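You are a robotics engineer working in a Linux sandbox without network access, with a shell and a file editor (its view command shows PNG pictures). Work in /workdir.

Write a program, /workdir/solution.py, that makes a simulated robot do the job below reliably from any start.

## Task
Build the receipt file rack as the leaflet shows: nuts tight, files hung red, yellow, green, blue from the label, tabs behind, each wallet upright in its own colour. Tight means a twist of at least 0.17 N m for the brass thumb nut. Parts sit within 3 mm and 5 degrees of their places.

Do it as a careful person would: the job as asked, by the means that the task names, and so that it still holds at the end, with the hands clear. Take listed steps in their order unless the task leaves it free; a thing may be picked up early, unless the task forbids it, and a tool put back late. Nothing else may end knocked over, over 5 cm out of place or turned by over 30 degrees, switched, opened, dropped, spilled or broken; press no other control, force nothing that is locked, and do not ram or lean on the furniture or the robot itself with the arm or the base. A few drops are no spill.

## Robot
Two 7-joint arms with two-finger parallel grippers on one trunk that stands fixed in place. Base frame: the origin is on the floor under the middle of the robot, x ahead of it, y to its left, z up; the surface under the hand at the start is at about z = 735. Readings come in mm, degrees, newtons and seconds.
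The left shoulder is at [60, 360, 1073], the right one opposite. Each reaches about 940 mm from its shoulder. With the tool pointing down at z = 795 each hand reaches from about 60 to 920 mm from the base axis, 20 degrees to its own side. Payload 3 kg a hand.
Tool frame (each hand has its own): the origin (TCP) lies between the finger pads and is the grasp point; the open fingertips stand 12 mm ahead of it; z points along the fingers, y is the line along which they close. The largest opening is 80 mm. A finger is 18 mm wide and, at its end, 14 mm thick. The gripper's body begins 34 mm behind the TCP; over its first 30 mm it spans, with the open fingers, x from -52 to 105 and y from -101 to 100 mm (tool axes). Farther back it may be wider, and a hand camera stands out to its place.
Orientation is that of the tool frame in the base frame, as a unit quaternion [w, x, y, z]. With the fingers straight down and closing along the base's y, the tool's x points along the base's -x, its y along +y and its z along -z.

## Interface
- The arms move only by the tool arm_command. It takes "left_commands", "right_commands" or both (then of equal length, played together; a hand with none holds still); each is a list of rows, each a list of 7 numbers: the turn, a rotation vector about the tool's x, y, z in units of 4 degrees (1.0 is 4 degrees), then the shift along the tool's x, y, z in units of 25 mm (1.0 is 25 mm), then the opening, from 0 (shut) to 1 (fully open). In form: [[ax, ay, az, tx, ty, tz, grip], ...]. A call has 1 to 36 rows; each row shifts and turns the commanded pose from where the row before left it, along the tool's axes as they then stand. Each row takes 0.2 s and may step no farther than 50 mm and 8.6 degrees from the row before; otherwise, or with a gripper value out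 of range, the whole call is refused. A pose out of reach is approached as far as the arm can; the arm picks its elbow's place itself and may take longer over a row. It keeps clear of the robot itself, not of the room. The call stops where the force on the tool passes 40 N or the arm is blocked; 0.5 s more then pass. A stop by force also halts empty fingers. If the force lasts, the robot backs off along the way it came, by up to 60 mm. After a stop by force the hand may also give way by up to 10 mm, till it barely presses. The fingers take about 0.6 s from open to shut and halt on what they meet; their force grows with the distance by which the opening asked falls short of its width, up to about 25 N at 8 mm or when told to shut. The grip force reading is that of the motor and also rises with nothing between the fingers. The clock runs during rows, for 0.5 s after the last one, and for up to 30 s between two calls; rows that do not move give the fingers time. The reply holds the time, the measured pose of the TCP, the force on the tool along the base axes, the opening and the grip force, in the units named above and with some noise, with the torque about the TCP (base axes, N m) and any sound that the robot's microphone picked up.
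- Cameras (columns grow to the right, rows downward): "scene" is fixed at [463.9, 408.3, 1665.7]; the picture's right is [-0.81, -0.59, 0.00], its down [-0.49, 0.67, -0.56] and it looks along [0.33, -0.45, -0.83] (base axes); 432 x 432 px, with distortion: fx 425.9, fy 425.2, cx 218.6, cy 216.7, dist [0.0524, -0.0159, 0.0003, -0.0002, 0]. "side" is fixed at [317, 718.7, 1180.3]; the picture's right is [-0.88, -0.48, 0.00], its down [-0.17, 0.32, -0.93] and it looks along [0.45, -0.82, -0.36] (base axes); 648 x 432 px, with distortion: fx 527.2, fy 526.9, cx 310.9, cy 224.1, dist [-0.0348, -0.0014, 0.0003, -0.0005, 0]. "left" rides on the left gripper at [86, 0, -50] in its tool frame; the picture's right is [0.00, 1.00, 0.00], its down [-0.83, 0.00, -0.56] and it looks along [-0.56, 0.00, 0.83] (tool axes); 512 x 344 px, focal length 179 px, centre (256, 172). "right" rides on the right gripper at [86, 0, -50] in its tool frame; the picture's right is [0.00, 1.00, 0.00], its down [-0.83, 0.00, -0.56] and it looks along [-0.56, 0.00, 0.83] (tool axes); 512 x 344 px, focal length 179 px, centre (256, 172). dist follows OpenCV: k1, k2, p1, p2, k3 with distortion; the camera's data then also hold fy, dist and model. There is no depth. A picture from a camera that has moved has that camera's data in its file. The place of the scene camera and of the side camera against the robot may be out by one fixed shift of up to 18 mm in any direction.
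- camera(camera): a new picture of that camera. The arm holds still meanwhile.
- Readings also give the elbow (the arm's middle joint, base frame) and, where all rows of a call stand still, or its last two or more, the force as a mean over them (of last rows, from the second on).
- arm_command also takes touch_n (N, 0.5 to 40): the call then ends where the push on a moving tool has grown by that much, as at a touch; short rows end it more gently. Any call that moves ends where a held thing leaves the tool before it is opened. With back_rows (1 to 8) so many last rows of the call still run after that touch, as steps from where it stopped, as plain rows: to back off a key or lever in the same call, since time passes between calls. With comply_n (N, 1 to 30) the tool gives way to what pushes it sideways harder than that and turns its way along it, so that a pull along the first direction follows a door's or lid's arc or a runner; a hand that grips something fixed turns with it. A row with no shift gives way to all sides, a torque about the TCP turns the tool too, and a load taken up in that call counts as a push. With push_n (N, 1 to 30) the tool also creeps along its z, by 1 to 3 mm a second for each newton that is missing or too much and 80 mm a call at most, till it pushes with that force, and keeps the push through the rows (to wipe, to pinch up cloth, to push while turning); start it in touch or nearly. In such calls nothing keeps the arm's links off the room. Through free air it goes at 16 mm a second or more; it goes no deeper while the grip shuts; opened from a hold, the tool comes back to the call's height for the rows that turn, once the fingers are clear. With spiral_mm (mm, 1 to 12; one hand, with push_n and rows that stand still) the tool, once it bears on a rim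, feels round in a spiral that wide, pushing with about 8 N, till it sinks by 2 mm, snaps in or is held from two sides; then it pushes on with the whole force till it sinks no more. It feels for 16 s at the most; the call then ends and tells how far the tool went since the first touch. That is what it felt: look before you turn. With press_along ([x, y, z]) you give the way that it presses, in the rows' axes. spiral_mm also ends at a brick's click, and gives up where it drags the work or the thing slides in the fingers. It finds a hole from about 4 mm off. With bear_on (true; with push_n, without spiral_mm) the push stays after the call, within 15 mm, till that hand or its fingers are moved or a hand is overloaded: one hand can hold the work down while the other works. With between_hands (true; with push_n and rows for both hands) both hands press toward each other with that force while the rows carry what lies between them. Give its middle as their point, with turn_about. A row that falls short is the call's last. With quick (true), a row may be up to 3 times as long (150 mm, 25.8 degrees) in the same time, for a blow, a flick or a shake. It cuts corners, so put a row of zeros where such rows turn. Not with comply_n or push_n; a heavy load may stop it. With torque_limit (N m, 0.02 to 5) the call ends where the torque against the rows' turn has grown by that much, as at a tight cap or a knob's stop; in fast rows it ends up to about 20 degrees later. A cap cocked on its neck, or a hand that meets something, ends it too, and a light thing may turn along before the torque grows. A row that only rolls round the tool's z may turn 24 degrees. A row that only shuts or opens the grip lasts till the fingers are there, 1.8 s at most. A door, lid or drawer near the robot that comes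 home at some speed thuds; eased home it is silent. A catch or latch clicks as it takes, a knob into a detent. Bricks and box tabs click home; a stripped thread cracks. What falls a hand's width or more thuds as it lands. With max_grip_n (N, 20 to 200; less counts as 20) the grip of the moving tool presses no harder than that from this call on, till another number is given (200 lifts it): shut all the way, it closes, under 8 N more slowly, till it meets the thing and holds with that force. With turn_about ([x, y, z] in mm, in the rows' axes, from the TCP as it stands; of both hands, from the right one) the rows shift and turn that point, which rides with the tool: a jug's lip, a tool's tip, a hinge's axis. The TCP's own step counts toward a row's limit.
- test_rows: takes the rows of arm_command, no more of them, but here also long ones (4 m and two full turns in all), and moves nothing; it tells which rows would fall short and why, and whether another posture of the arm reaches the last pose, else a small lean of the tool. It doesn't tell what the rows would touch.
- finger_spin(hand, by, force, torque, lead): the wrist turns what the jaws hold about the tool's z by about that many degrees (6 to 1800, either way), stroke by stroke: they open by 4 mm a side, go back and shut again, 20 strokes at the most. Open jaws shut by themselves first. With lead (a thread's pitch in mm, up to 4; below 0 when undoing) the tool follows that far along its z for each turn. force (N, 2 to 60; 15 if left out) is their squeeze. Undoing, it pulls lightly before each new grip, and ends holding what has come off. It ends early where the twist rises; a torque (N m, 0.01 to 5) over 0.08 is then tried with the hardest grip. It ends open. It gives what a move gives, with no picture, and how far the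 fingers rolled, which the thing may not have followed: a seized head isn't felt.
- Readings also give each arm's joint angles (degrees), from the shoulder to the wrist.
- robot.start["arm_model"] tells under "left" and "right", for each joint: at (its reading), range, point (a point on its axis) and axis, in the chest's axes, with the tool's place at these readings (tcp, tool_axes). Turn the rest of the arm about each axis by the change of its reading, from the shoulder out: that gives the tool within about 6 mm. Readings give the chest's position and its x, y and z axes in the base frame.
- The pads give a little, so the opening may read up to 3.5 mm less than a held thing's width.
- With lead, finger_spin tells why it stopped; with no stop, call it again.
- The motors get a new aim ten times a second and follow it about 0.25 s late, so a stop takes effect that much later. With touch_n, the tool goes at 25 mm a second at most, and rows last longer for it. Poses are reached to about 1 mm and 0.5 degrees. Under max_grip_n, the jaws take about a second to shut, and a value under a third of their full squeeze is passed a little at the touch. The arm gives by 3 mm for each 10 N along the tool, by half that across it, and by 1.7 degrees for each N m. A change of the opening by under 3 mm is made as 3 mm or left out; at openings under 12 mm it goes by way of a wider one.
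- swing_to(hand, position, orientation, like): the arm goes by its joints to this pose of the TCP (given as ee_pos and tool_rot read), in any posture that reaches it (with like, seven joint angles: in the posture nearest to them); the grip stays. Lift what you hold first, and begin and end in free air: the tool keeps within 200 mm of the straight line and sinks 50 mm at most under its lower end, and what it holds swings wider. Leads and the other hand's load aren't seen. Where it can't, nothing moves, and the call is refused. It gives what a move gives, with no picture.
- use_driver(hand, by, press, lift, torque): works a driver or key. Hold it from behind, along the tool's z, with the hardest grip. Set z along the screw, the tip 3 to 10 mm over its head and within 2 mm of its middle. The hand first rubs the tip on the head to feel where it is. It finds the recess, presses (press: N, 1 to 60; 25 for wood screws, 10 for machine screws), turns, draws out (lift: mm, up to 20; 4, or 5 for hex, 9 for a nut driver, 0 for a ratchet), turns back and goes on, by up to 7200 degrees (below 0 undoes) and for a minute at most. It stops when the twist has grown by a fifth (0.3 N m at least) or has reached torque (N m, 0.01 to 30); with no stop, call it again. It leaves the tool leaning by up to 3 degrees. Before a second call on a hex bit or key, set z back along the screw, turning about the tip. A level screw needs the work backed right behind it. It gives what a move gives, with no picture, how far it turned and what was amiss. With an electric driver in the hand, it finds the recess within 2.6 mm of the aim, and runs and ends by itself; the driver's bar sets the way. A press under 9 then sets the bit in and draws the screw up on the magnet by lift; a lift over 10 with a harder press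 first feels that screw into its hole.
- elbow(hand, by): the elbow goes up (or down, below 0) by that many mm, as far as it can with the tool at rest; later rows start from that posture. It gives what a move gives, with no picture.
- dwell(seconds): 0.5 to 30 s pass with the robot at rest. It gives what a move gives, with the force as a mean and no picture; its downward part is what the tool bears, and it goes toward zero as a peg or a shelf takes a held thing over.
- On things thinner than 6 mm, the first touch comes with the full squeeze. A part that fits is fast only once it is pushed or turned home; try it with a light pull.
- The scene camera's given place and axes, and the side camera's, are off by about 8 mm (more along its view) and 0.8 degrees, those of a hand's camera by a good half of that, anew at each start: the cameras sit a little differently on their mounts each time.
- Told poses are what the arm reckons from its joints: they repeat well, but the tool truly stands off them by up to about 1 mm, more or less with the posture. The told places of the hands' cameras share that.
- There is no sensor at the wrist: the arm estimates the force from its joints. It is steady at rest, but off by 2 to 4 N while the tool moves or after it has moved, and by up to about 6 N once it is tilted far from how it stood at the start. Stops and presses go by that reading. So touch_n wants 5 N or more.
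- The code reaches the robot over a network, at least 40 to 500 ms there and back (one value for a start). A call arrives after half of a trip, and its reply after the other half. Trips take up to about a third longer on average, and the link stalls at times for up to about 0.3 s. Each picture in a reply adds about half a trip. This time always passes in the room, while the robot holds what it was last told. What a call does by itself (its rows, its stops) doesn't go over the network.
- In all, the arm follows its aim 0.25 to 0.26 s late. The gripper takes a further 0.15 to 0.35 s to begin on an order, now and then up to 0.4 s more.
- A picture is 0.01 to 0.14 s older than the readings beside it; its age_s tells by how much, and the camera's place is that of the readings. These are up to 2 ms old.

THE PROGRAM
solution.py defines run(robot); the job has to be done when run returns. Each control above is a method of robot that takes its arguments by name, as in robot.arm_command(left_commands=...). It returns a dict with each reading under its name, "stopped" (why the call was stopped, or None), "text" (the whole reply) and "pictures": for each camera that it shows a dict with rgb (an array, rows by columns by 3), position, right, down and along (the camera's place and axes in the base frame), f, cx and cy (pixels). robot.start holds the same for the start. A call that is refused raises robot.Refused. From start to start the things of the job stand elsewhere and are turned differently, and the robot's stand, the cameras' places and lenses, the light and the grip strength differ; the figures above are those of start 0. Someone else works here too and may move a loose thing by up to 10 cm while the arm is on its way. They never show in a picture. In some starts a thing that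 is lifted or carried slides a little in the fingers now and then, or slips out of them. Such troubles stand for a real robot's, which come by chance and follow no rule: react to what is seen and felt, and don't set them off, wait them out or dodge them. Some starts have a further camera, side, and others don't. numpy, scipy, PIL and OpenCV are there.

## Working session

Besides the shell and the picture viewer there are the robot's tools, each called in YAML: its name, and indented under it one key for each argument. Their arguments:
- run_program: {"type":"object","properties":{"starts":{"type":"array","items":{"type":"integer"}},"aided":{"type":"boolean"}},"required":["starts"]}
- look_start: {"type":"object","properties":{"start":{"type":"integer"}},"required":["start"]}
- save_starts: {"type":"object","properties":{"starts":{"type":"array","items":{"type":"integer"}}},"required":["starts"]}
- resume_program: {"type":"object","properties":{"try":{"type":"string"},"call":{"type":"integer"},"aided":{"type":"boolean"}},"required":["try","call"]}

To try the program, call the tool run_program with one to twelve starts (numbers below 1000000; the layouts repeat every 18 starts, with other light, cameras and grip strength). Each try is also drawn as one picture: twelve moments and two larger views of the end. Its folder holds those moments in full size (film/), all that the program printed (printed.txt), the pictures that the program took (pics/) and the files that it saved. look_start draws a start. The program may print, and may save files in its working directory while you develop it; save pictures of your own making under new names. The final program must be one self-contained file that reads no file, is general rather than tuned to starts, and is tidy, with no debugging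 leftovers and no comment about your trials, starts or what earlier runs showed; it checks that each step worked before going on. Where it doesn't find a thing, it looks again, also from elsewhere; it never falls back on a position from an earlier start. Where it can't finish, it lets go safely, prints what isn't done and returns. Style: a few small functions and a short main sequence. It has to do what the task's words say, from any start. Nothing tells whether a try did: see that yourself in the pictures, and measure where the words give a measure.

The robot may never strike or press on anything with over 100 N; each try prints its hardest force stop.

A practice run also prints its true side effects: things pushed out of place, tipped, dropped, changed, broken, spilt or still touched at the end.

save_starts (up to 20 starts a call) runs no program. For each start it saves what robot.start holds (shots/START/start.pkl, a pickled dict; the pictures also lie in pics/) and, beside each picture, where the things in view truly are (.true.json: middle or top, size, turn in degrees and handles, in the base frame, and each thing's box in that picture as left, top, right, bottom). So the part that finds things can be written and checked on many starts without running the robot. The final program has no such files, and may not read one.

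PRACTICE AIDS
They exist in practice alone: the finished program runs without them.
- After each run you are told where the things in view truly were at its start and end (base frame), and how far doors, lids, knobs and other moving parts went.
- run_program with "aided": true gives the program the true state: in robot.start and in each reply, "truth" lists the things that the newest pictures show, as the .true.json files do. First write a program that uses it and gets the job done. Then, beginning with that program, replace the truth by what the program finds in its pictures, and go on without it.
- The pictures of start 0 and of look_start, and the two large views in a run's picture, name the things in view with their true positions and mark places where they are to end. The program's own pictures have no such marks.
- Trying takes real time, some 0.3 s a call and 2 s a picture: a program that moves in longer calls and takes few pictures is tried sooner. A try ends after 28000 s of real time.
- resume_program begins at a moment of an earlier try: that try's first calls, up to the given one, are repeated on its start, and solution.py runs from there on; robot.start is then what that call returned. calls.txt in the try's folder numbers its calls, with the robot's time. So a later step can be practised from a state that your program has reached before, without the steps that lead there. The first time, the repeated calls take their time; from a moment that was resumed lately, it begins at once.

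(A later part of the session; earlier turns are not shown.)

```bash
cd /workdir && cat src/30_job.py src/40_weight.py
```

```text
# ---------------------------------------------------------------- finding and handling parts

class Job:
    """The two arms and what is known of the parts."""

    def __init__(self, robot):
        self.robot, self.left, self.right = robot, Arm(self, robot, "left"), Arm(self, robot, "right")
        self.base = self.kit = None                     # the base's pose now and at first
        self.stock, self.fitted = [], []                # (part, pose): in the room, and on the base
        self.part = self.origin = self.loose = None     # the part in work, where it was kept and where it is

    def use(self, arm):
        """Clears the middle for one arm."""
        park(self.left if arm is self.right else self.right)
        if abs(arm.joints[0]) > 70:
            park(arm)
        return arm

    def elbow_room(self, arm):
        """How far the elbow may swing out before the arm comes near the wall on the right."""
        return arm.elbow[1] - (-420 if self.kit is None else self.kit[1, 3] - 480)

    def others(self):
        """All parts but the one in work, with their poses."""
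        return [(BASE, self.base), *self.stock, *((part, self.base @ T) for part, T in self.fitted)]


def park(arm):
    home = hand(480, arm.side * 350, 1040)
    if distance(arm.aim, home) > 60:
        up = reachable(arm, [moved(raised(arm.aim, 1000), (-back, 0, 0)) for back in range(0, 50, 5)])
        try:
            arm.move(up, moved(home, (100, -50 * arm.side, 20)))
        except Trouble:
            if arm.tool[2, 3] < 970:
                raise
    if distance(arm.aim, home) > 5 or abs(arm.joints[0]) > 25:
        arm.swing(home)


def reachable(arm, choices, tool=lambda T: T):
    """The first choice that the arm reaches with ease, or else the last."""
    return next((choice for choice in choices if arm.slack(tool(choice)) > 5), choices[-1])


def locate(view, part, guess, ranges):
    """The pose of a part that stands on a level surface near a guess, or None."""
    T, full = search(view, part, guess, ranges)
    edges = part.edges(T, view)
    x, share = fit([view], lambda x, _: placed(edges, T @ pose(x[0], x[1], 0, x[2])), (3, 3, 3), (3, 2, 1.5))
    T = T @ pose(x[0], x[1], 0, x[2])
    note("locate", part.name, view.call, six(T)[:4], full, share)  #dev
    return T if min(full, share) > .4 and full + share > 1.1 else None


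def seek(arm, part, guess, ranges, stand):
    """Looks for a part from a stand and, if need be, from beside it."""
    for aside in ((0, 0, 0), (-30, 50, 30), (-30, -50, 30)):
        arm.move(moved(stand, aside))
        T = locate(arm.look(), part, guess, ranges)
        if T is not None:
            return T
    raise Trouble(f"the {part.name} is not in sight")


def grasp(job, arm, T, grip, rise=20.):
    """Comes down on the part with the hand at grip in the part's frame, and takes hold."""
    job.loose = T
    arm.move(moved(T @ grip, (0, 0, rise)), within=1.5)
    if arm.meets(T @ grip, 5, 5):
        raise Trouble(f"the fingers came down on the {job.part.name}")
    arm.shut(job.part.thickness, grip)


def holding_at(arm, T):
    """The tool pose that puts the held part at T."""
    return T @ inv(arm.load)


def sight(job, arm):
    """Measures how the held part sits in the fingers; it may have slid down and turned since it was taken."""
    def refined(T, spans, slack=1.):
        edges = part.edges(T, view)
        x, share = fit([view], lambda x, _: placed(edges, T @ pivot @ pose(*x) @ inv(pivot)),
                       (along / 4, 1, slack * min(down, 10) / 3, .3, slack * pitch / 4, 1), spans)
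        T = T @ pivot @ pose(*x) @ inv(pivot)
        return share + .06 * (slack < 1) - .1 * (at(inv(arm.tool @ arm.load) @ T)[2] > 4), T

    view, part, T, pivot = arm.look(), job.part, arm.tool @ arm.load, pose(*at(inv(arm.load)))
    along, down, pitch = part.play
    found, _ = search(view, part, T @ pose(z=-.45 * down), [(along, 1), FIX, (.63 * down, 1), FIX, (pitch, 1)], pivot)
    share, T = max(refined(T, (3, 2, 2), .2), refined(T, (10, 6, 3, 2)), refined(T, (4, 3, 2)),
                   refined(found, (3, 2, 2)), key=lambda fit: fit[0])
    note("sight", part.name, view.call, six(inv(arm.tool @ arm.load) @ T), share)  #dev
    if share < .5:
        raise Trouble(f"the {part.name} cannot be made out in the fingers")
    arm.load = inv(arm.tool) @ T
    view.blocks.append((part.shape, T))
    return view


def probe(arm, point, pitch=15.):
    """Lowers the shut fingertips on a point and tells by how much the surface lies higher."""
    touch = hand(*point + (0, 0, 12 * np.cos(np.radians(pitch)) + 9 * np.sin(np.radians(pitch))), 0, pitch)
    arm.grip = 0.
    arm.move(raised(touch, arm.aim[2, 3]), moved(touch, (0, 0, 14)), within=1.5)
    if not arm.feel(moved(touch, (0, 0, -9)), 5, 2):
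        raise Trouble("a part is not where it was seen")
    return arm.tool[2, 3] - touch[2, 3]


def drag(arm, top, by, force):
    """Slides a flat part along under the shut fingertips."""
    probe(arm, top, 25)
    arm.press(arm.aim, force)
    arm.press(moved(arm.aim, by), force)
    arm.glide(moved(arm.aim, (0, 0, 10)), moved(arm.aim, (0, 0, 120)))


# ---------------------------------------------------------------- keeping clear

HAND = np.array([block((-28, 28), (-103, 103), (-100, -35)), block((-55, -26), (-20, 20), (-100, -32)),
                 block((26, 107), (-22, 22), (-80, -43)), block((-55, 55), (-55, 55), (-260, -100))])


def swollen(boxes, margin):
    return boxes + margin * np.sign(boxes - boxes.mean((-3, -2), keepdims=True))


@lru_cache(None)
def hand_blocks(opening, margin):
    """Boxes round the body, the camera, the wrist and the fingers."""
    fingers = [block((-10, 10), side * (opening / 2 + vec(0, thick)), zs) for side in (1, -1)
               for thick, zs in ((14.5, (-8, 12.5)), (20, (-20, -8)), (28, (-37, -20)))]
    return swollen(np.array([*HAND, *fingers]), margin)


def obstacles(job):
    return np.array([*apply(job.kit, FURNITURE), *(box for part, T in job.others() for box in apply(T, part.boxes))])


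def collide(ones, others):
    """Whether any of some boxes overlaps any of some others."""
    ones, others = ones.reshape(-1, 8, 3), others.reshape(-1, 8, 3)
    i, j = np.nonzero(np.all((ones.min(1)[:, None] < others.max(1)) & (ones.max(1)[:, None] > others.min(1)), -1))
    if len(i) == 0:
        return False
    first, second = (corners[:, [1, 3, 4]] - corners[:, :1] for corners in (ones[i], others[j]))
    axes = np.concatenate([first, second, np.cross(first[:, :, None], second[:, None]).reshape(-1, 9, 3)], 1)
    a, b = ones[i] @ axes.swapaxes(1, 2), others[j] @ axes.swapaxes(1, 2)
    return not np.all(np.any((a.min(1) > b.max(1)) | (b.min(1) > a.max(1)), -1))


def off_wall(job, tool):
    """By how much the forearm keeps off the wall on the right."""
    return (at(tool) - 207 * tool[:3, 2])[1] - job.kit[1, 3] + 480


def fits(job, arm, tool, opening, things, margin=0):
    """Whether the arm can hold the hand at a pose without touching the things. The wrist hardly bends upward."""
    out = unit((at(tool) - arm.shoulder) * (1, 1, 0))
    turned = arm.side * (yaw_of(tool) - np.degrees(np.arctan2(out[1], out[0])))
    ahead, aside = out @ tool[:3, 2], out[0] * tool[1, 2] - out[1] * tool[0, 2]
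    return (arm.slack(tool) > 3 and -125 < turned < 112 and (ahead < .6 or abs(aside) > .45)
            and arm.side * tool[1, 3] > -180 and off_wall(job, tool) > 0
            and not collide(apply(tool, hand_blocks(opening, margin)), things))


def passable(job, arm, start, end, opening, things, margin=0, load=None):
    """Whether the hand, and what it holds, can go straight from one pose to another."""
    count = int(2 + distance(start, end) / 12 + angle(start, end) / 6)
    for share in sorted(np.linspace(0, 1, count), key=lambda share: -abs(share - .5)):
        tool = blend(start, end, share)
        if not fits(job, arm, tool, opening, things, margin) or (
                load is not None and collide(apply(tool @ load, swollen(job.part.bulk, margin)), things)):
            return False
    return True


def route(job, arm, start, end, opening, things, load=None):
    """The two corners of the lowest way up, across and down for the hand and its load, or None."""
    for height in np.arange(min(start[2, 3], end[2, 3]), 1130, 25):
        up, down = (raised(T, max(height, T[2, 3] + 22)) for T in (start, end))
        if not passable(job, arm, end, down, opening, things) or (
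                load is not None and not passable(job, arm, moved(start, (0, 0, 4)), up, opening, things)):
            return None
        if passable(job, arm, up, down, opening, things, 9, load):
            return up, down


# ---------------------------------------------------------------- the base and the stock

def calibrate(job, arm):
    """Finds the base and, from several views of it, how the hand camera sits on its mount."""
    arm.grip = 80.
    job.use(arm).move(raised(arm.aim, 1000), hand(580, arm.side * 20, 1060))
    arm.white = arm.white * arm.look().grey(vec(650, 0, MAT) + grid((70, 4), (500, 4), FIX))
    base = job.base
    if base is None:
        base = seek(arm, BASE, pose(780, 0, MAT + 22), [(150, 10), (200, 10), FIX, (30, 6), FIX], arm.aim)
    views = []
    for x, y, z, yaw, pitch in ((-120, 50, 200, 0, 0), (-80, 90, 200, -90, 0), (-130, 30, 210, 45, 0),
                                (-60, 20, 200, 0, 35), (-90, 20, 95, 0, 10)):
        arm.move(hand(*at(base) + (x, arm.side * y, z), arm.side * yaw, pitch))
        views.append(arm.look())

    def model(x, view):
        view.remount(x[:6])
        return placed(BASE_EDGES, moved(base @ pose(*x[6:10]), x[10:].reshape(-1, 3)[views.index(view)]))

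    x, share = fit(views, model, (5, 5, 5, .5, .5, .5, 20, 20, .7, 5) + 15 * (.3,), (12, 8, 5, 3, 2, 2))
    note("calibrate", x[:10], share)  #dev
    if share < .6:
        job.base = None
        raise Trouble("the pictures of the base do not agree")
    seen = base @ pose(*x[6:10])
    if job.base is None or np.linalg.norm(x[6:8]) > 4:
        job.base = moved(seen, (0, 0, -x[8]))
    if job.kit is None:
        job.kit = job.base
    arm.mount, arm.bias = x[:6], at(seen) - at(job.base)
    arm.aim = moved(arm.aim, -arm.bias)


def find_base(job, view, doubt=10.):
    """Corrects the base's pose from a view."""
    def refined(T):
        x, share = fit([view], lambda x, _: placed(BASE_EDGES, T @ pose(*x)),
                       (doubt, doubt, .05, doubt / 2), (min(8, 2 * doubt), 4, 3, 2, 2))
        note("base", view.call, six(T @ pose(*x))[:4], share)  #dev
        return T @ pose(*x), share

    view.blocks += [(part.shape, job.base @ T) for part, T in job.fitted]
    base, share = refined(job.base)
    if share < .5:
        base, share = refined(search(view, BASE, job.base, [(100, 5), (100, 5), FIX, (20, 4), FIX])[0])
    if share < .5:
        raise Trouble("the base is not in sight")
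    job.base = base


def check_base(job, arm):
    """Has a fresh look at the base, from above the rack's full height."""
    arm.grip = 80.
    job.use(arm).move(raised(arm.aim, 1000), job.base @ hand(-90, 0, 230, 0, 15))
    find_base(job, arm.look())


def draw_base(job):
    """Pulls the base up to the rests of the rails, which brings its rear within reach."""
    arm = job.use(job.left if job.base[1, 3] > 0 else job.right)
    arm.grip = 80.
    for _ in range(3):
        arm.move(raised(arm.aim, MAT + 132), job.base @ hand(-70, 0, 110, 0, 10))
        find_base(job, arm.look())
        if job.base[0, 3] < job.kit[0, 3] - 20:
            return
        inside = job.base @ hand(*POCKET + (-6, 0, 5), 0, 18)
        arm.move(moved(inside, (0, 0, 20)))
        if arm.feel(inside):
            continue
        arm.feel(shifted_to(inside, job.kit[0, 3] - 19, inside[1, 3]), 20)
        job.base = moved(job.base, (min(0, arm.tool[0, 3] - inside[0, 3] + 12.5), 0, 0))
        arm.move(moved(arm.aim, (4, 0, 0)), moved(arm.aim, (4, 0, 30)))
    raise Trouble("the base does not come forward")


def take_stock(job):
    """Notes where the posts and the rails are kept, and finds each file and each wallet by its colour."""
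    job.stock = [*((POST, job.kit @ pose(x, -182, POST_TOP - 6)) for x in (-80, -25, 30, 85)),
                 *((RAIL, job.kit @ pose(x, 0, -8, 90)) for x in (-190, -143))]
    for arm, parts, row in ((job.left, FILES, pose(0, 300, 103)), (job.right, WALLETS, pose(0, -320, 114))):
        stand = job.kit @ row @ hand(-100, 0, 130, 0, 10)
        job.use(arm).move(raised(arm.aim, 1000), stand)
        for part in parts.values():
            job.stock.append((part, seek(arm, part, job.kit @ row, [(100, 5), (200, 4), FIX, (20, 5), FIX], stand)))


# ---------------------------------------------------------------- weight

WEIGHT_GRIP = hand(-8, 0, -2, 0, 22)


def take_weight(job, arm):
    """Picks the weight up, after sliding it out from where the wallets or the wall hinder the arm."""
    arm.grip = 80.
    T = seek(arm, WEIGHT, job.loose, [(130, 6), (220, 6), FIX, (90, 9), FIX], hand(560, job.loose[1, 3], 1000))
    for _ in range(5):
        T = T if abs(yaw_of(T) + 15) < 90 else T @ pose(yaw=180)
        tool = T @ WEIGHT_GRIP
        by = vec(min(0, job.kit[0, 3] - 87 - apply(tool, HAND[:3, 0])[..., 0].max()), max(0, 25 - off_wall(job, tool)), 0)
        hindered = np.linalg.norm(by) > 3
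        if hindered:
            arm.move(hand(*at(T) + (-20, 0, 130), 0, 15))
        else:
            arm.move(moved(tool, (0, 0, 160)), moved(tool, (0, 0, 90)))
        seen = seek(arm, WEIGHT, T, [(110, 5), (110, 5), FIX, (90, 9), FIX], arm.aim)
        if distance(seen, T) > 12 or abs(yaw_of(inv(T) @ seen)) > 8:
            arm.move(raised(arm.aim, 930))
        elif hindered:
            drag(arm, at(seen), by + 4 * unit(by), 18)
            seen, arm.grip = moved(seen, by), 80.
        else:
            return grasp(job, arm, seen, WEIGHT_GRIP)
        T = seen
    raise Trouble("the weight cannot be got at")


def carry_weight(job, arm, seat):
    """Goes round the posts, over the rails, to just above the pocket."""
    lane = job.kit @ pose(-205, -40, 70)
    arm.glide(raised(arm.aim, lane[2, 3] - 33), step=15)
    arm.glide(shifted_to(arm.aim, lane[0, 3], arm.aim[1, 3]), shifted_to(arm.aim, *at(lane)[:2]),
              shifted_to(holding_at(arm, moved(seat, (0, 0, 36))), lane[0, 3], lane[1, 3] + 60), step=25)


def lower_weight(job, arm):
    """Dips one corner of the held weight into the pocket, nests it there, and levels the rest."""
    def corner(x, y, z, pitch, tip):
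        return holding_at(arm, job.base @ pose(*POCKET + (x - 25.7, y - 65.7, z), 0, pitch)
                          @ pose(0, 0, 0, 90, tip) @ pose(65, -25, 30))

    for _ in range(3):
        arm.move(corner(3, 4, 20, 8, 3), corner(3, 4, 7, 8, 3), step=25)
        sight(job, arm)
        arm.move(corner(3, 4, 5, 8, 3), within=1.5)
        if not arm.meets(corner(3, 4, -4, 8, 3)):
            arm.glide(corner(3, -1, -4, 8, 3), corner(3, -.5, -4, 8, 0), corner(-.7, -.5, -4, 8, 0), step=2, turn=1)
            pitch = reachable(arm, (2, 3, 4, 5, 6, 7, 8), lambda pitch: corner(0, 0, -11, pitch, 0))
            arm.feel(corner(-.3, 0, -10.5, pitch, 0), 8, 1)
            arm.open(64)
            return arm.move(moved(arm.aim, (0, 0, 40)))
    raise Trouble("the weight does not go into its pocket")


def set_weight(job):
    arm = job.use(job.right)
    arm.grip = 80.
    arm.move(raised(arm.aim, 950), job.base @ hand(-70, 0, 130, 0, 10))
    find_base(job, arm.look())
    seat = pose(*POCKET + (0, 0, 14), 90)
    if distance(job.loose, job.base @ seat) > 8:
        arm.move(hand(560, job.base[1, 3] - 100, 1000))
        take_weight(job, arm)
        carry_weight(job, arm, job.base @ seat)
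        lower_weight(job, arm)
    arm.move(job.base @ hand(*at(seat) + (-15, 0, 50), 0, 20))
    high = probe(arm, apply(job.base, at(seat) - (5, 0, 0)), 20)
    note("weight high", high)  #dev
    arm.glide(moved(arm.aim, (0, 0, 40)))
    if abs(high) > 2.5:
        raise Trouble("the weight does not lie flat in its pocket")
    return seat
```

```bash
cd /workdir && cat src/70_files.py src/80_wallets.py src/85_strays.py src/90_main.py
```

```text
# ---------------------------------------------------------------- files

def hung(x):
    return pose(x, 0, FILE_TOP, -90)


def find_in_row(job, arm):
    """Has a close look at the file or wallet that is next."""
    stand = pose(*at(job.loose)) @ hand(-60, 0, 70, 0, 15)
    arm.move(raised(arm.aim, 1000), raised(stand, 1000))
    return seek(arm, job.part, job.loose, [(30, 3), (30, 3), FIX, (21, 3), FIX], stand)


def on_tab(colour):
    """The spot on a file's tab that is nearest to its middle."""
    return min(TABS[colour][0, 0, 0] - 11, TABS[colour][0, 1, 0] + 11, key=abs), 14, 13


def file_grips(part):
    """A file is pinched by its rear wall, its front wall or its tab. The foremost one will have no room behind it."""
    rear, front, tab = (-15, 14, -8), (-15, -14, -8), on_tab(part.colour)
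    return [hand(*spot, 0, 10) for spot in ((front,) if part is FILES["red"] else (rear, front, tab))]


def free_grips(job, T):
    """The grips on a standing file for which its neighbours leave room, the roomier first."""
    things = obstacles(job)
    return [grip for margin in (0, -3) for grip in file_grips(job.part)
            if fits(job, job.left, T @ grip, 13, things, margin)]


def take_file(job, arm):
    arm.grip = 13.
    T = job.loose = find_in_row(job, arm)
    grips = free_grips(job, T)
    if not grips:
        raise Trouble(f"the {job.part.name} stands where the fingers have no room")
    arm.move(raised(T @ grips[0], arm.aim[2, 3]))
    grasp(job, arm, T, grips[0], 43)
    arm.glide(moved(arm.aim, (0, 0, 15)), step=8)
    arm.glide(moved(arm.aim, (0, 0, 188)), step=25)


def over(job, arm, seat, height):
    """The tool pose that holds a part above its seat; its top leans toward the robot if the reach asks for that."""
    T = job.base @ moved(seat, (0, 0, height))
    foot = apply(T, job.part.shape[1].mean(0))
    return reachable(arm, [holding_at(arm, about(foot, -lean * Y) @ T) for lean in np.arange(0, 12, .5)])


def rest_file(job, arm, seat):
    arm.move(over(job, arm, seat, 10), within=1)
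    arm.feel(over(job, arm, seat, -6), 5, 2)
    note("hang", six(inv(job.base) @ arm.tool @ arm.load))  #dev
    arm.open(10)
    arm.move(moved(arm.aim, (0, 0, 45)))


def hang_file(job, arm, seat):
    arm.move(over(job, arm, seat, 157), step=25, turn=6)
    sight(job, arm)
    arm.move(over(job, arm, seat, 152), within=1.5)
    if arm.meets(over(job, arm, seat, 80), 5, 5) or arm.meets(over(job, arm, seat, 10), 5, 5):
        raise Trouble("a file does not go in between the rails")
    rest_file(job, arm, seat)


def rehang_file(job, arm, T, seat):
    """Lifts a file that hangs off its place, perhaps with its hooks on top of a rail, and lets it down again."""
    grip, arm.grip = file_grips(job.part)[0], 10.
    arm.move(raised(T @ grip, arm.aim[2, 3]))
    grasp(job, arm, T, grip, 45)
    arm.glide(moved(arm.aim, (0, 0, 10)), step=5)
    rest_file(job, arm, seat)


def see_filed(job, arm, guess):
    """The pose, on the base, of the file or wallet that is about at a guess."""
    arm.move(raised(arm.aim, 975), job.base @ hand(guess[0, 3] - 20, 0, FILE_TOP + 65, 0, 33))
    view = arm.look()
    T, full = search(view, job.part, job.base @ guess, [(4, 2), (16, 2), FIX, (4, 2), FIX])
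    edges = job.part.edges(T, view)
    error, share = fit([view], lambda x, _: placed(edges, T @ pose(*x)), (2, 2, .05, 2, 1, .3), (3, 2, 1.5))
    note("file", view.call, six(inv(job.base) @ T @ pose(*error)), full, share)  #dev
    if full < .6 or share < .25:
        raise Trouble(f"the {job.part.name} does not hang on the rails")
    return inv(job.base) @ T @ pose(*error)


def push_file(job, arm, start, end):
    """Slides a hung file back along the rails with the tips of the open fingers."""
    def touching(x):
        return job.base @ hand(x - 30, 0, FILE_TOP - 1, 0, 30)

    arm.grip = 80.
    arm.move(moved(touching(start - 10), (0, 0, 50)), touching(start - 10), within=1.5)
    arm.feel(touching(end), 8, 4)
    job.loose = job.base @ hung(at(inv(job.base) @ arm.tool)[0] + 30)
    arm.glide(touching(end - 12))


def set_file(job):
    """Hangs the file at the front, where the arm reaches, and pushes it back to its place."""
    arm, place, beyond = job.left, PLACES[job.part.colour], 1.
    front = hung(min(place, -45))
    check_base(job, arm)
    if job.loose[2, 3] < job.base[2, 3] + FILE_TOP - 20:
        take_file(job, arm)
        hang_file(job, arm, front)
    for _ in range(7):
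        T = see_filed(job, arm, hung(at(inv(job.base) @ job.loose)[0]))
        if T[0, 3] < -35 and max(abs(T[1, 3]), T[0, 3] - place) > 2:
            rehang_file(job, arm, job.base @ T, front)
        elif T[0, 3] < place - 1.3:
            push_file(job, arm, T[0, 3], place + beyond)
            beyond += 1
        else:
            return T
    raise Trouble(f"the {job.part.name} does not slide to its place")


# ---------------------------------------------------------------- wallets

WALLET_GRIP = hand(-65, 0, -12, 0, 35)
CREEP = 1.3         # a wallet that is held at one end settles that far toward it


def take_wallet(job, arm):
    arm.grip = 28.
    T = find_in_row(job, arm)
    arm.move(raised(T @ WALLET_GRIP, arm.aim[2, 3]))
    grasp(job, arm, T, WALLET_GRIP, 37)
    arm.glide(moved(arm.aim, (0, 0, 20)), step=8)
    arm.glide(moved(arm.aim, (0, 0, 195)), step=25)


def file_wallet(job, arm, seat, clear):
    """Lowers the held wallet into its file, till the fingertips are just above a height."""
    start = over(job, arm, seat, 165)
    arm.move(moved(start, (-40, -50, 0)), start, step=25, turn=6)
    sight(job, arm)
    arm.move(over(job, arm, seat, 150), within=1.5)
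    end = max(0, job.base[2, 3] + clear + 16.5 - over(job, arm, seat, 0)[2, 3])
    for height in np.linspace(150, end, 5)[1:]:
        if arm.meets(over(job, arm, seat, height), 5, 5):
            raise Trouble("a wallet does not go into its file")
    arm.move(arm.aim, within=.8)
    note("wallet", six(inv(job.base @ seat) @ arm.tool @ arm.load))  #dev
    arm.open(18)
    arm.move(moved(arm.aim, (0, 0, 45)))


def is_filed(job, arm, seat):
    """Whether the wallet's top edge shows above its file."""
    arm.move(raised(arm.aim, 985), job.base @ hand(seat[0, 3] - 20, 0, FILE_TOP + 75, 0, 33))
    view = arm.look()
    like = view.likeness(job.part.colour)
    shown = max(view.pick(like, apply(job.base @ seat, grid((75, 5), FIX, FIX) + y * Y)).mean() for y in (-3, 0, 3))
    note("filed", view.call, shown)  #dev
    return shown > .55


def set_wallet(job):
    arm, colour = job.use(job.right), job.part.colour
    place = next(T for part, T in job.fitted if part is FILES[colour])
    seat = pose(place[0, 3], place[1, 3] / 2, WALLET_TOP, 90)
    if job.loose is job.origin or not is_filed(job, arm, seat):
        take_wallet(job, arm)
        file_wallet(job, arm, moved(seat, CREEP * Y), FILE_TOP + 22 * (colour == "blue"))
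        if not is_filed(job, arm, seat):
            raise Trouble(f"the {job.part.name} does not stand in its file")
    return seat


# ---------------------------------------------------------------- finding a part that has slipped

FLIPS = [pose(), pose(yaw=180), pose(pitch=180), pose(roll=180)]
FLATS = [*FILES.values(), *WALLETS.values()]

# Turns about its middle that leave a part as good as it was.
TURNS = {WEIGHT: FLIPS, RAIL: FLIPS, **dict.fromkeys((POST, NUT), [pose(yaw=yaw) for yaw in range(0, 360, 15)]),
         **dict.fromkeys(FILES.values(), FLIPS[:1]), **dict.fromkeys(WALLETS.values(), FLIPS[:2])}

# What tells a part's top from its bottom: the stud, the collar, the tab and the label.
BOSSES = {POST: prism(circle(0, 3, ANY, 8)[:, :2], 13) + 13 * Z,
          NUT: prism(circle(0, 6.5, ANY, 12)[:, :2], 3.5) - 10.5 * Z,
          **{FILES[colour]: tab for colour, tab in TABS.items()},
          **dict.fromkeys(WALLETS.values(), box(53, 11, 12) - 5 * Z)}
POST_FACE = Part("post", "bright metal", box(1, 12, 152))       # a fallen post's other faces only mirror the ground


def look_from(job, arm, ideal, things):
    """A view from the free place that is nearest to an ideal one."""
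    for shift in sorted(grid((200, 25), (100, 25), (100, 25)) + (-200, 0, 100), key=np.linalg.norm):
        for stand in (hand(*ideal + shift, 0, pitch) for pitch in (0, 15)):
            way = fits(job, arm, stand, 80, things, 12) and route(job, arm, arm.aim, stand, 80, things)
            if way:
                arm.move(*way, stand)
                return arm.look()
    raise Trouble("no place is free to look from")


def survey(job, point, rise, *more):
    """Three views of a point from about that high above it, with known parts of a like colour masked."""
    arm, things = job.use(job.left if point[1] > job.kit[1, 3] else job.right), np.array([*obstacles(job), *more])
    arm.grip = 80.
    views = [look_from(job, arm, point + vec(-back, aside, 0) * (20 + rise / 4) + (20, 0, rise), things)
             for back, aside in ((0, -1), (1.2, 0), (0, 1))]
    alike = (job.part.colour, "yellow") if job.part is NUT else (job.part.colour,)
    for view in views:
        view.blocks = [(part.bulk, T) for part, T in job.others() if part.colour in alike]
        view.blocks += [(LEAFLET, job.kit), (TABLE_FRONT, job.kit), (LABEL, job.base)] * ("metal" in alike)
    return views


def match(views, part, guess, radius):
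    """The pose within a radius of a guess at which a part best explains the views, and whether it does so well."""
    rng, shape, size = np.random.default_rng(0), part.shape - at(part.middle), np.ptp(part.shape, axis=(0, 1))
    likes, sharps = [view.likeness(part.colour) for view in views], [view.sharpness() for view in views]
    centre, lever = guess @ part.middle, np.sqrt(size @ size - size ** 2)[::-1] / 115
    spots = (*at(centre)[:2], MAT + 90) + grid((radius, radius / 50), (radius, radius / 50), (96, 4))
    chance = np.prod([view.pick(like, spots) for view, like in zip(views, likes)], 0).astype(float) ** 2 + 1e-12
    T = np.tile(centre, (40000, 1, 1))
    T[1:, :3, 3] = rng.choice(spots, len(T) - 1, p=chance / chance.sum())
    T[10000:, :3, :3] = Rotation.random(len(T) - 10000, rng).as_matrix()
    for step in np.geomspace(min(12, size.max() / 8), .7, 16):
        full, plain = np.mean([fill(view, like, shape, T, max(2, step), 3) for view, like in zip(views, likes)], 0)
        edged = np.mean([np.subtract(*fill(view, sharp, shape, T, 0, 3)) for view, sharp in zip(views, sharps)], 0)
        corners = spread(T, shape.reshape(-1, 3))
        beyond = np.maximum((500, -2000, MAT - 12) - corners, corners - (950, 2000, 1100)).clip(0).max((1, 2))
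        order = np.argsort(beyond / 20 + .4 * np.abs(T[:, 2, :3]).sum(1) - full - plain - 2 * full * edged
                           + np.linalg.norm(T[:, :2, 3] - at(centre)[:2], axis=1) / 1000)
        kept, plain = T[order[:max(10, int(step * 20))]], plain[order[0]]
        noise = 2 * step * rng.standard_normal((1500, 6)) * rng.random((1500, 6)) ** 2 / np.r_[1, 1, 1, lever]
        T = np.concatenate([kept, rng.choice(kept, len(noise)) @ poses(noise)])
    T, edges = kept[0], [outline(shape, kept[0], view) for view in views]
    x, share = fit(views, lambda x, view: placed(edges[views.index(view)], T @ pose(*x)),
                   np.r_[2, 2, 2, np.minimum(2 / lever, 2)], (3, 2, 1.5))
    note("match", part.name, [view.call for view in views], six(T @ pose(*x)), full[order[0]], plain, share)  #dev
    return T @ pose(*x) @ inv(part.middle), plain > .4 and share > .45


def middle_of(job):
    return at(job.loose @ job.part.middle)


def variants(part, T, turns):
    return [T @ part.middle @ turn @ inv(part.middle) for turn in turns]


def face_up(T):
    """The pose of a fallen post, rolled about its length till its x points up."""
    return T @ pose(yaw=np.degrees(np.arctan2(T[2, 1], T[2, 0])))


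def hunt(job, aside):
    """Finds the part in work, however it lies, about where it was last or aside from there."""
    def unlikely(T):
        moves = np.linalg.norm((apply(T, part.shape[1]) - apply(job.loose, part.shape[1]))[:, :2], axis=1).mean()
        if part not in BOSSES:
            return moves
        if part is NUT and abs(T[2, 2]) > .9:
            return np.abs(obstacles(job)[..., 2].max((1, 2)) - apply(T, (0, 0, -7))[2] + 7).min()
        return moves - 2000 * np.mean([support(view, outline(BOSSES[part], T, view), T[None]) for view in views[:3]])

    part, views = job.part, survey(job, vec(*middle_of(job)[:2], MAT + 30) + aside, 250)
    T, found = match(views, part, moved(job.loose, aside), 200)
    if found and part in (POST, NUT):
        views = survey(job, at(T @ part.middle), 70, apply(T, part.bulk)) + views
        if part is POST and abs(T[2, 2]) < .65:
            T, found = match(views, POST_FACE, face_up(T) @ pose(6), 50)
            T = face_up(T) @ pose(-6)
        else:
            T, found = match(views, part, T, 25)
    if found:
        note("flips", vec(*map(unlikely, variants(part, T, FLIPS))))  #dev
        T = min(variants(part, T, FLIPS), key=unlikely)
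        job.loose = min(variants(part, T, TURNS[part]), key=lambda T: angle(T, job.origin))
        note("hunted", part.name, six(job.loose), tilt_of(job.loose))  #dev
    return found


# ---------------------------------------------------------------- putting a part that has slipped to rights

BENCH = pose(-188, -270, -22)       # a free place on the mat

# Where a part may be pinched. A file is taken by one wall, since it cannot bear a grip across both.
FILE_WALLS = [*(block((-118, 118), (y - 1, y + 1), (-125, 0)) for y in (-14, 14)),
              *(block((x - 1, x + 1), (-15, 15), (-125, -20)) for x in (-91, 91))]
HANDLES = {WEIGHT: [(x, 0, -6) for x in (0, -25, 25)], RAIL: [(x, 0, 0) for x in range(-60, 61, 30)],
           POST: [(0, 0, z) for z in range(-12, -150, -32)], NUT: [(0, 0, 0), (0, 0, -5)],
           **{part: [on_tab(colour), *((x, y, -8) for x in (0, -30, 30, -60, 60) for y in (-14, 14))]
              for colour, part in FILES.items()},
           **dict.fromkeys(WALLETS.values(), [(-37, 0, -8), (0, 0, 0), (37, 0, -8)]
                           + [(x, 0, z) for x in (-74, 74) for z in (-8, -40, -70, -128)])}


def resting(part, place, *turn):
    """The pose of a part that is turned in some way and rests with its middle above a place."""
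    T = pose(0, 0, 0, *turn) @ inv(part.middle)
    return place @ moved(T, (0, 0, -apply(T, part.bulk)[..., 2].min()))


def homes(job):
    """Groups of poses for the part in work: first those from which it can be taken on, then the stages before."""
    part, front = job.part, job.kit @ pose(-185, 0, -14)
    if part is WEIGHT:
        return [[resting(part, job.kit @ BENCH @ pose(23))]]
    if part is RAIL:
        return [[resting(part, front @ pose(-5), 90)]]
    if part is POST:
        return [[resting(part, place, yaw, 90) for yaw in (90, -90)] for place in (job.kit @ BENCH, job.base @ pose(-55))]
    if part is NUT:
        return [[resting(part, job.kit @ HANDOVER @ pose(z=-14), 0, pitch) for pitch in {tilt, -tilt}]
                for tilt in (0, 25, 38, 112, 180)]
    side, pitches = (1, [(0,)]) if part in FILES.values() else (-1, [(0,), (90, -90)])
    return [[resting(part, place, yaw, pitch) for yaw in (-70, 70) for pitch in group]
            for group in pitches for place in (job.kit @ pose(-185, 270 * side, -22), front)]


def ready(job):
    """Whether the usual steps can go on from where the part in work is."""
    part, T, things, (x, y, z) = job.part, job.loose, obstacles(job), at(inv(job.kit) @ job.loose)
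    if tilt_of(T) > (12 if part is NUT else 4):
        return False
    if part is WEIGHT:
        return abs(z - 8) < 3 and x < -80 and y < -150 or distance(T, job.base @ pose(*POCKET + (0, 0, 14))) < 3
    if part is POST:
        return any(fits(job, arm, T @ POST_GRIP, 40, things) for arm in (job.left, job.right))
    if part is RAIL:
        return abs(z + 8) < 3 and abs(y) < 25 and abs(abs(yaw_of(T)) - 90) < 10
    if part is NUT:
        return x < -140 and y > -30 and len(free_turns(job, job.left, T)) > 1 or z > NUT_TOP - 4
    if abs(y) < 20 and z > FILE_TOP - 4:
        return True
    return free_grips(job, T) if part in FILES.values() else fits(job, job.right, T @ WALLET_GRIP, 28, things, -3)


def put_down(arm, way, end):
    arm.move(way[0], raised(way[1], end[2, 3] + 45), moved(end, (0, 0, 45)), step=25, turn=6)
    arm.meets(moved(end, (0, 0, -8)), 5, 2)
    arm.open(arm.width + 14)
    arm.glide(arm.aim @ pose(z=-35))


def put_back(job, arm):
    """Gets rid of the held part: at a home if there is a way, and else on what lies below."""
    stands = [resting(POST, place, yaw) for place in (job.kit @ BENCH, job.base @ pose(-40)) for yaw in (0, -90, 90)]
    for home in stands if job.part is POST else sum(homes(job), []):
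        end = holding_at(arm, home)
        way = route(job, arm, arm.aim, end, round(arm.width), obstacles(job), arm.load)
        if way and arm.follows(*way, end):
            return put_down(arm, way, end)
    try:
        arm.feel(moved(arm.aim, (0, 0, MAT - arm.aim[2, 3])))
    finally:
        arm.open(arm.width + 14)


def grips(job, group):
    """The ways to put the part at one of some homes, easiest first: the home, the part's pose and the hand's in it."""
    part, choices = job.part, []
    most, step, backs = ((120, 76), 15, (0, 4)) if part in FLATS else ((46, 46), 5, (0, 4, 8, 12))
    leans = [pose(0, 0, 0, yaw, pitch) for yaw in (0, 180) for pitch in range(-180, 180, step)]
    for home, lean in ((home, lean) for home in group for lean in leans if tilt_of(home @ lean) < most[1]):
        for T in (T for T in variants(part, job.loose, TURNS[part]) if tilt_of(T @ lean) < most[0]):
            cost = sum(tilt_of(end) + (yaw_of(end) / 20) ** 2 for end in (T @ lean, home @ lean)) + 90 * abs(T[2, 1])
            choices += [(cost + np.linalg.norm(handle - at(part.middle)) / 6 + 2 * back, home, T,
                         moved(lean, handle) @ DOWN @ pose(z=-back)) for handle in HANDLES[part] for back in backs]
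    return [choice[1:] for choice in sorted(choices, key=lambda choice: choice[0])]


def pinch(job, arm, way, T, grip):
    """Comes along the fingers to a part that lies anyhow, and takes hold."""
    arm.grip = job.part.thickness + 12
    arm.move(*way, T @ grip @ pose(z=-35), within=1.5)
    if arm.meets(T @ grip) and distance(arm.aim, T @ grip) > 3:
        raise Trouble(f"the fingers came down on the {job.part.name}")
    arm.shut(job.part.thickness, inv(T) @ arm.aim)


def solid(part, T, margin=0):
    return apply(T, swollen(part.shape if part in FLATS else part.bulk, margin))


def room_for(job, arm, T, grip, things):
    """Whether the open hand has room to come along the fingers to a grip."""
    own = apply(T, [*FILE_WALLS, BOSSES[job.part]]) if job.part in FILES.values() else [solid(job.part, T)]
    things = np.array([*things, *own])
    return all(fits(job, arm, T @ grip @ pose(z=z), job.part.thickness + 12, things) for z in (0, -18, -35))


def transfer(job):
    """Takes the part as it lies and puts it down at the first home to which one grip leads; tells whether any did."""
    part, things, opening = job.part, obstacles(job), job.part.thickness + 12
    for group in homes(job):
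        if any(distance(T, home) < 30 and angle(T, home) < 28 and (part is not NUT or tilt_of(home) > 45)
               for T in variants(part, job.loose, TURNS[part]) for home in group):
            break
        for home, T, grip in grips(job, group):
            for arm in (job.right, job.left):
                start, end = T @ grip, home @ grip
                if not (fits(job, arm, end, opening, things) and room_for(job, arm, T, grip, things)):
                    continue
                carry = route(job, arm, start, end, opening, things, inv(grip))
                way = carry and route(job, arm, arm.aim, start @ pose(z=-35), opening, np.array([*things, solid(part, T)]))
                if way and arm.follows(*way, start, *carry, end):
                    note("transfer", arm.name, six(start @ DOWN), six(end @ DOWN), at(grip), carry[0][2, 3])  #dev
                    pinch(job, arm, way, T, grip)
                    put_down(arm, carry, holding_at(arm, home))
                    return True
    return False


def slideways(job, things):
    """The shifts by which the part can be slid, best first.

    A file or wallet that lies flat has to stand out over the table's edge; anything else needs room for a grip.
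    """
    def cost(shift):
        if part in FLATS and tilt_of(job.loose) > 60:
            return np.hypot(3 * (x + shift[0] - front), abs(y + shift[1]) - 250)
        room = sum(any(room_for(job, arm, moved(T, shift), grip, things) for arm in (job.left, job.right))
                   for _, T, grip in choices[::len(choices) // 120 + 1])
        return np.abs(shift) @ (.4, .8, 0) + (-100 * min(room + 3, 9) if room else x + shift[0])

    part, shifts, (x, y, _) = job.part, [], apply(inv(job.kit), middle_of(job))
    body, front = solid(part, job.loose, -2), -222 if part in FLATS else -190
    underside = body[..., 2].max() - np.ptp(part.shape, axis=(0, 1)).min() + 5
    fences = np.array([thing for thing in things if thing[..., 2].max() > underside and not collide(body, thing)])
    for way in (pose(yaw=yaw)[:3, 0] for yaw in range(0, 360, 15)):
        for shift in np.outer(range(15, 330, 12), way):
            if collide(body + shift, fences) or x + shift[0] < front or abs(y + shift[1]) > max(400, abs(y) + 1):
                break
            shifts.append(shift)
    choices = [choice for group in homes(job)[:2 if part in FLATS else None] for choice in grips(job, group)]
    return sorted(shifts, key=cost)


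def touches(job):
    """Poses in which the shut fingertips touch the part's upper face, the handiest first. A standing file has none."""
    if job.part in FILES.values() and abs(job.loose[2, 1]) < .7:
        return []
    T, half = job.loose @ job.part.middle, np.ptp(job.part.shape, axis=(0, 1)) / 2
    up = np.eye(3)[np.argmax(np.abs(T[2, :3]))]
    spots = np.unique(grid(*3 * [(1, .5)]) * np.abs(half - 16) * (1 - up), axis=0) + up * half * np.sign(T[2, :3])
    tools = [hand(*point, *turn) @ pose(z=-12.5) for point in apply(T, spots)
             for turn in grid((90, 45), (20, 20), (20, 20))]
    return sorted(tools, key=lambda tool: tilt_of(tool @ DOWN) + abs(yaw_of(tool)) / 10
                  + np.linalg.norm(at(tool) - at(T) - .3 * half.max() * X) / 2)


def slide(job):
    """Slides the part under the shut fingertips to where it is easier to take. The hand comes in from there."""
    things = obstacles(job)
    everything = np.array([*things, solid(job.part, job.loose)])
    starts = [(arm, tool) for tool in touches(job) for arm in (job.right, job.left)
              if fits(job, arm, moved(tool, (0, 0, 8)), 0, things, 4)]
    for shift in slideways(job, things) if starts else ():
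        for arm, tool in starts[::len(starts) // 60 + 1]:
            low, high = ([moved(tool, along + rise * Z) for along in (shift, 0)] for rise in (8, 28))
            way = (low[0][0, 3] > job.kit[0, 3] - 205 and passable(job, arm, *low, 0, things, 4)
                   and passable(job, arm, *high, 0, everything, 3) and route(job, arm, arm.aim, high[0], 0, everything))
            if way and arm.follows(*way, *high, tool, low[0]):
                note("slide", arm.name, six(tool @ DOWN), shift)  #dev
                arm.grip = 0.
                arm.move(*way, *high, step=25, within=1.5)
                arm.feel(moved(tool, (0, 0, -12)), 5, 2)
                arm.press(arm.aim, 7)
                job.loose = moved(job.loose, shift)
                arm.press(moved(arm.aim, shift), 7)
                return arm.glide(high[0])
    raise Trouble(f"the {job.part.name} lies where the hands cannot get at it")


def on_bench(job):
    """Whether the post lies across the mat, with room for the hand at its top."""
    x, y, z = apply(inv(job.kit @ BENCH), middle_of(job))
    return -24 < x < 9 and abs(y) < 70 and z < 10 and abs(job.loose[1, 2]) > .99


def erect_post(job, arm):
    """Takes the lying post near its top with the hand leaning one way, and stands it up by leaning the other way."""
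    T, grip = face_up(job.loose) @ pose(yaw=180), hand(0, 0, -22, 0, 60) @ pose(z=-11.5)
    pinch(job, arm, [raised(T @ grip, 1000)], T, grip)
    end = holding_at(arm, resting(POST, job.kit @ BENCH @ pose(0, 30), -90))
    put_down(arm, (raised(arm.aim, MAT + 175), raised(end, MAT + 175)), end)


def free_hands(job):
    """Lets go of what is held and takes both hands away."""
    for arm in (job.left, job.right):
        arm.aim = arm.tool
        if arm.holding:
            put_back(job, arm)
        arm.open(min(80, arm.width + 8))
        park(arm)


def recover(job, aside):
    """Finds the part in work and makes it ready for the usual steps."""
    for _ in range(8):
        found = hunt(job, aside)
        if ready(job) and (found or not aside.any()):
            job.loose = pose(*at(job.loose), yaw_of(job.loose))
            return
        if not found:
            raise Trouble(f"the {job.part.name} is nowhere in sight")
        for arm in (job.left, job.right):
            park(arm)
        if job.part is POST and on_bench(job):
            erect_post(job, job.right)
        elif not transfer(job):
            slide(job)
        aside = 0 * aside
    raise Trouble(f"the {job.part.name} cannot be put to rights")


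# ---------------------------------------------------------------- the job

def steps(job):
    """The leaflet's steps: what each is called, the part that it fits, its function and that one's arguments."""
    return [("checking the left camera", None, calibrate, job.left),
            ("checking the right camera", None, calibrate, job.right),
            ("drawing the base forward", None, draw_base),
            ("finding the parts", None, take_stock),
            ("the weight", WEIGHT, set_weight),
            ("the far left post", POST, set_post, FAR_LEFT),
            ("the near left post", POST, set_post, NEAR_LEFT),
            ("the near right post", POST, set_post, NEAR_RIGHT),
            ("the far right post", POST, set_post, FAR_RIGHT),
            ("the right rail", RAIL, set_rail, job.right),
            ("the left rail", RAIL, set_rail, job.left),
            ("the far left nut", NUT, set_nut, FAR_LEFT),
            ("the near left nut", NUT, set_nut, NEAR_LEFT),
            ("the far right nut", NUT, set_nut, FAR_RIGHT),
            ("the near right nut", NUT, set_nut, NEAR_RIGHT),
            *((f"the {part.name}", part, set_file) for part in FILES.values()),
            *((f"the {part.name}", part, set_wallet) for part in WALLETS.values())]


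def issue(job, part):
    """Takes the next part of a kind off the stock; the weight and the nuts lie loose before the rows."""
    kept = [index for index, (other, _) in enumerate(job.stock) if other is part]
    if kept:
        return job.stock.pop(kept[0])[1]
    return job.kit @ (pose(-150, -330, 8) if part is WEIGHT else pose(-170, 290, -8))


def attempt(job, name, part, step, *arguments):
    """Does a step, several times over if need be, and tells whether it worked."""
    job.part = part
    job.origin = job.loose = None if part is None else issue(job, part)
    for turn, aside in enumerate((0, 0, 0, -160, 0, 160, 0, -380, 0)):
        try:
            if turn:
                free_hands(job)
            if turn and part is not None:
                recover(job, aside * Y)
            seat = step(job, *arguments)
            job.fitted += [(part, seat)] * (part is not None)
            return True
        except (Trouble, job.robot.Refused) as trouble:
            print(f"{name}: {trouble}")
            report(job)  #dev
    return False


def withdraw(job):
    for _ in range(4):
        try:
            return free_hands(job)
        except (Trouble, job.robot.Refused) as trouble:
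            print(f"taking the hands away: {trouble}")


def run(robot):
    job = Job(robot)
    todo = steps(job)
    while todo and attempt(job, *todo[0]):
        todo.pop(0)
    withdraw(job)
    print("Not done: " + ", ".join(step[0] for step in todo) if todo else "The rack is built.")
```

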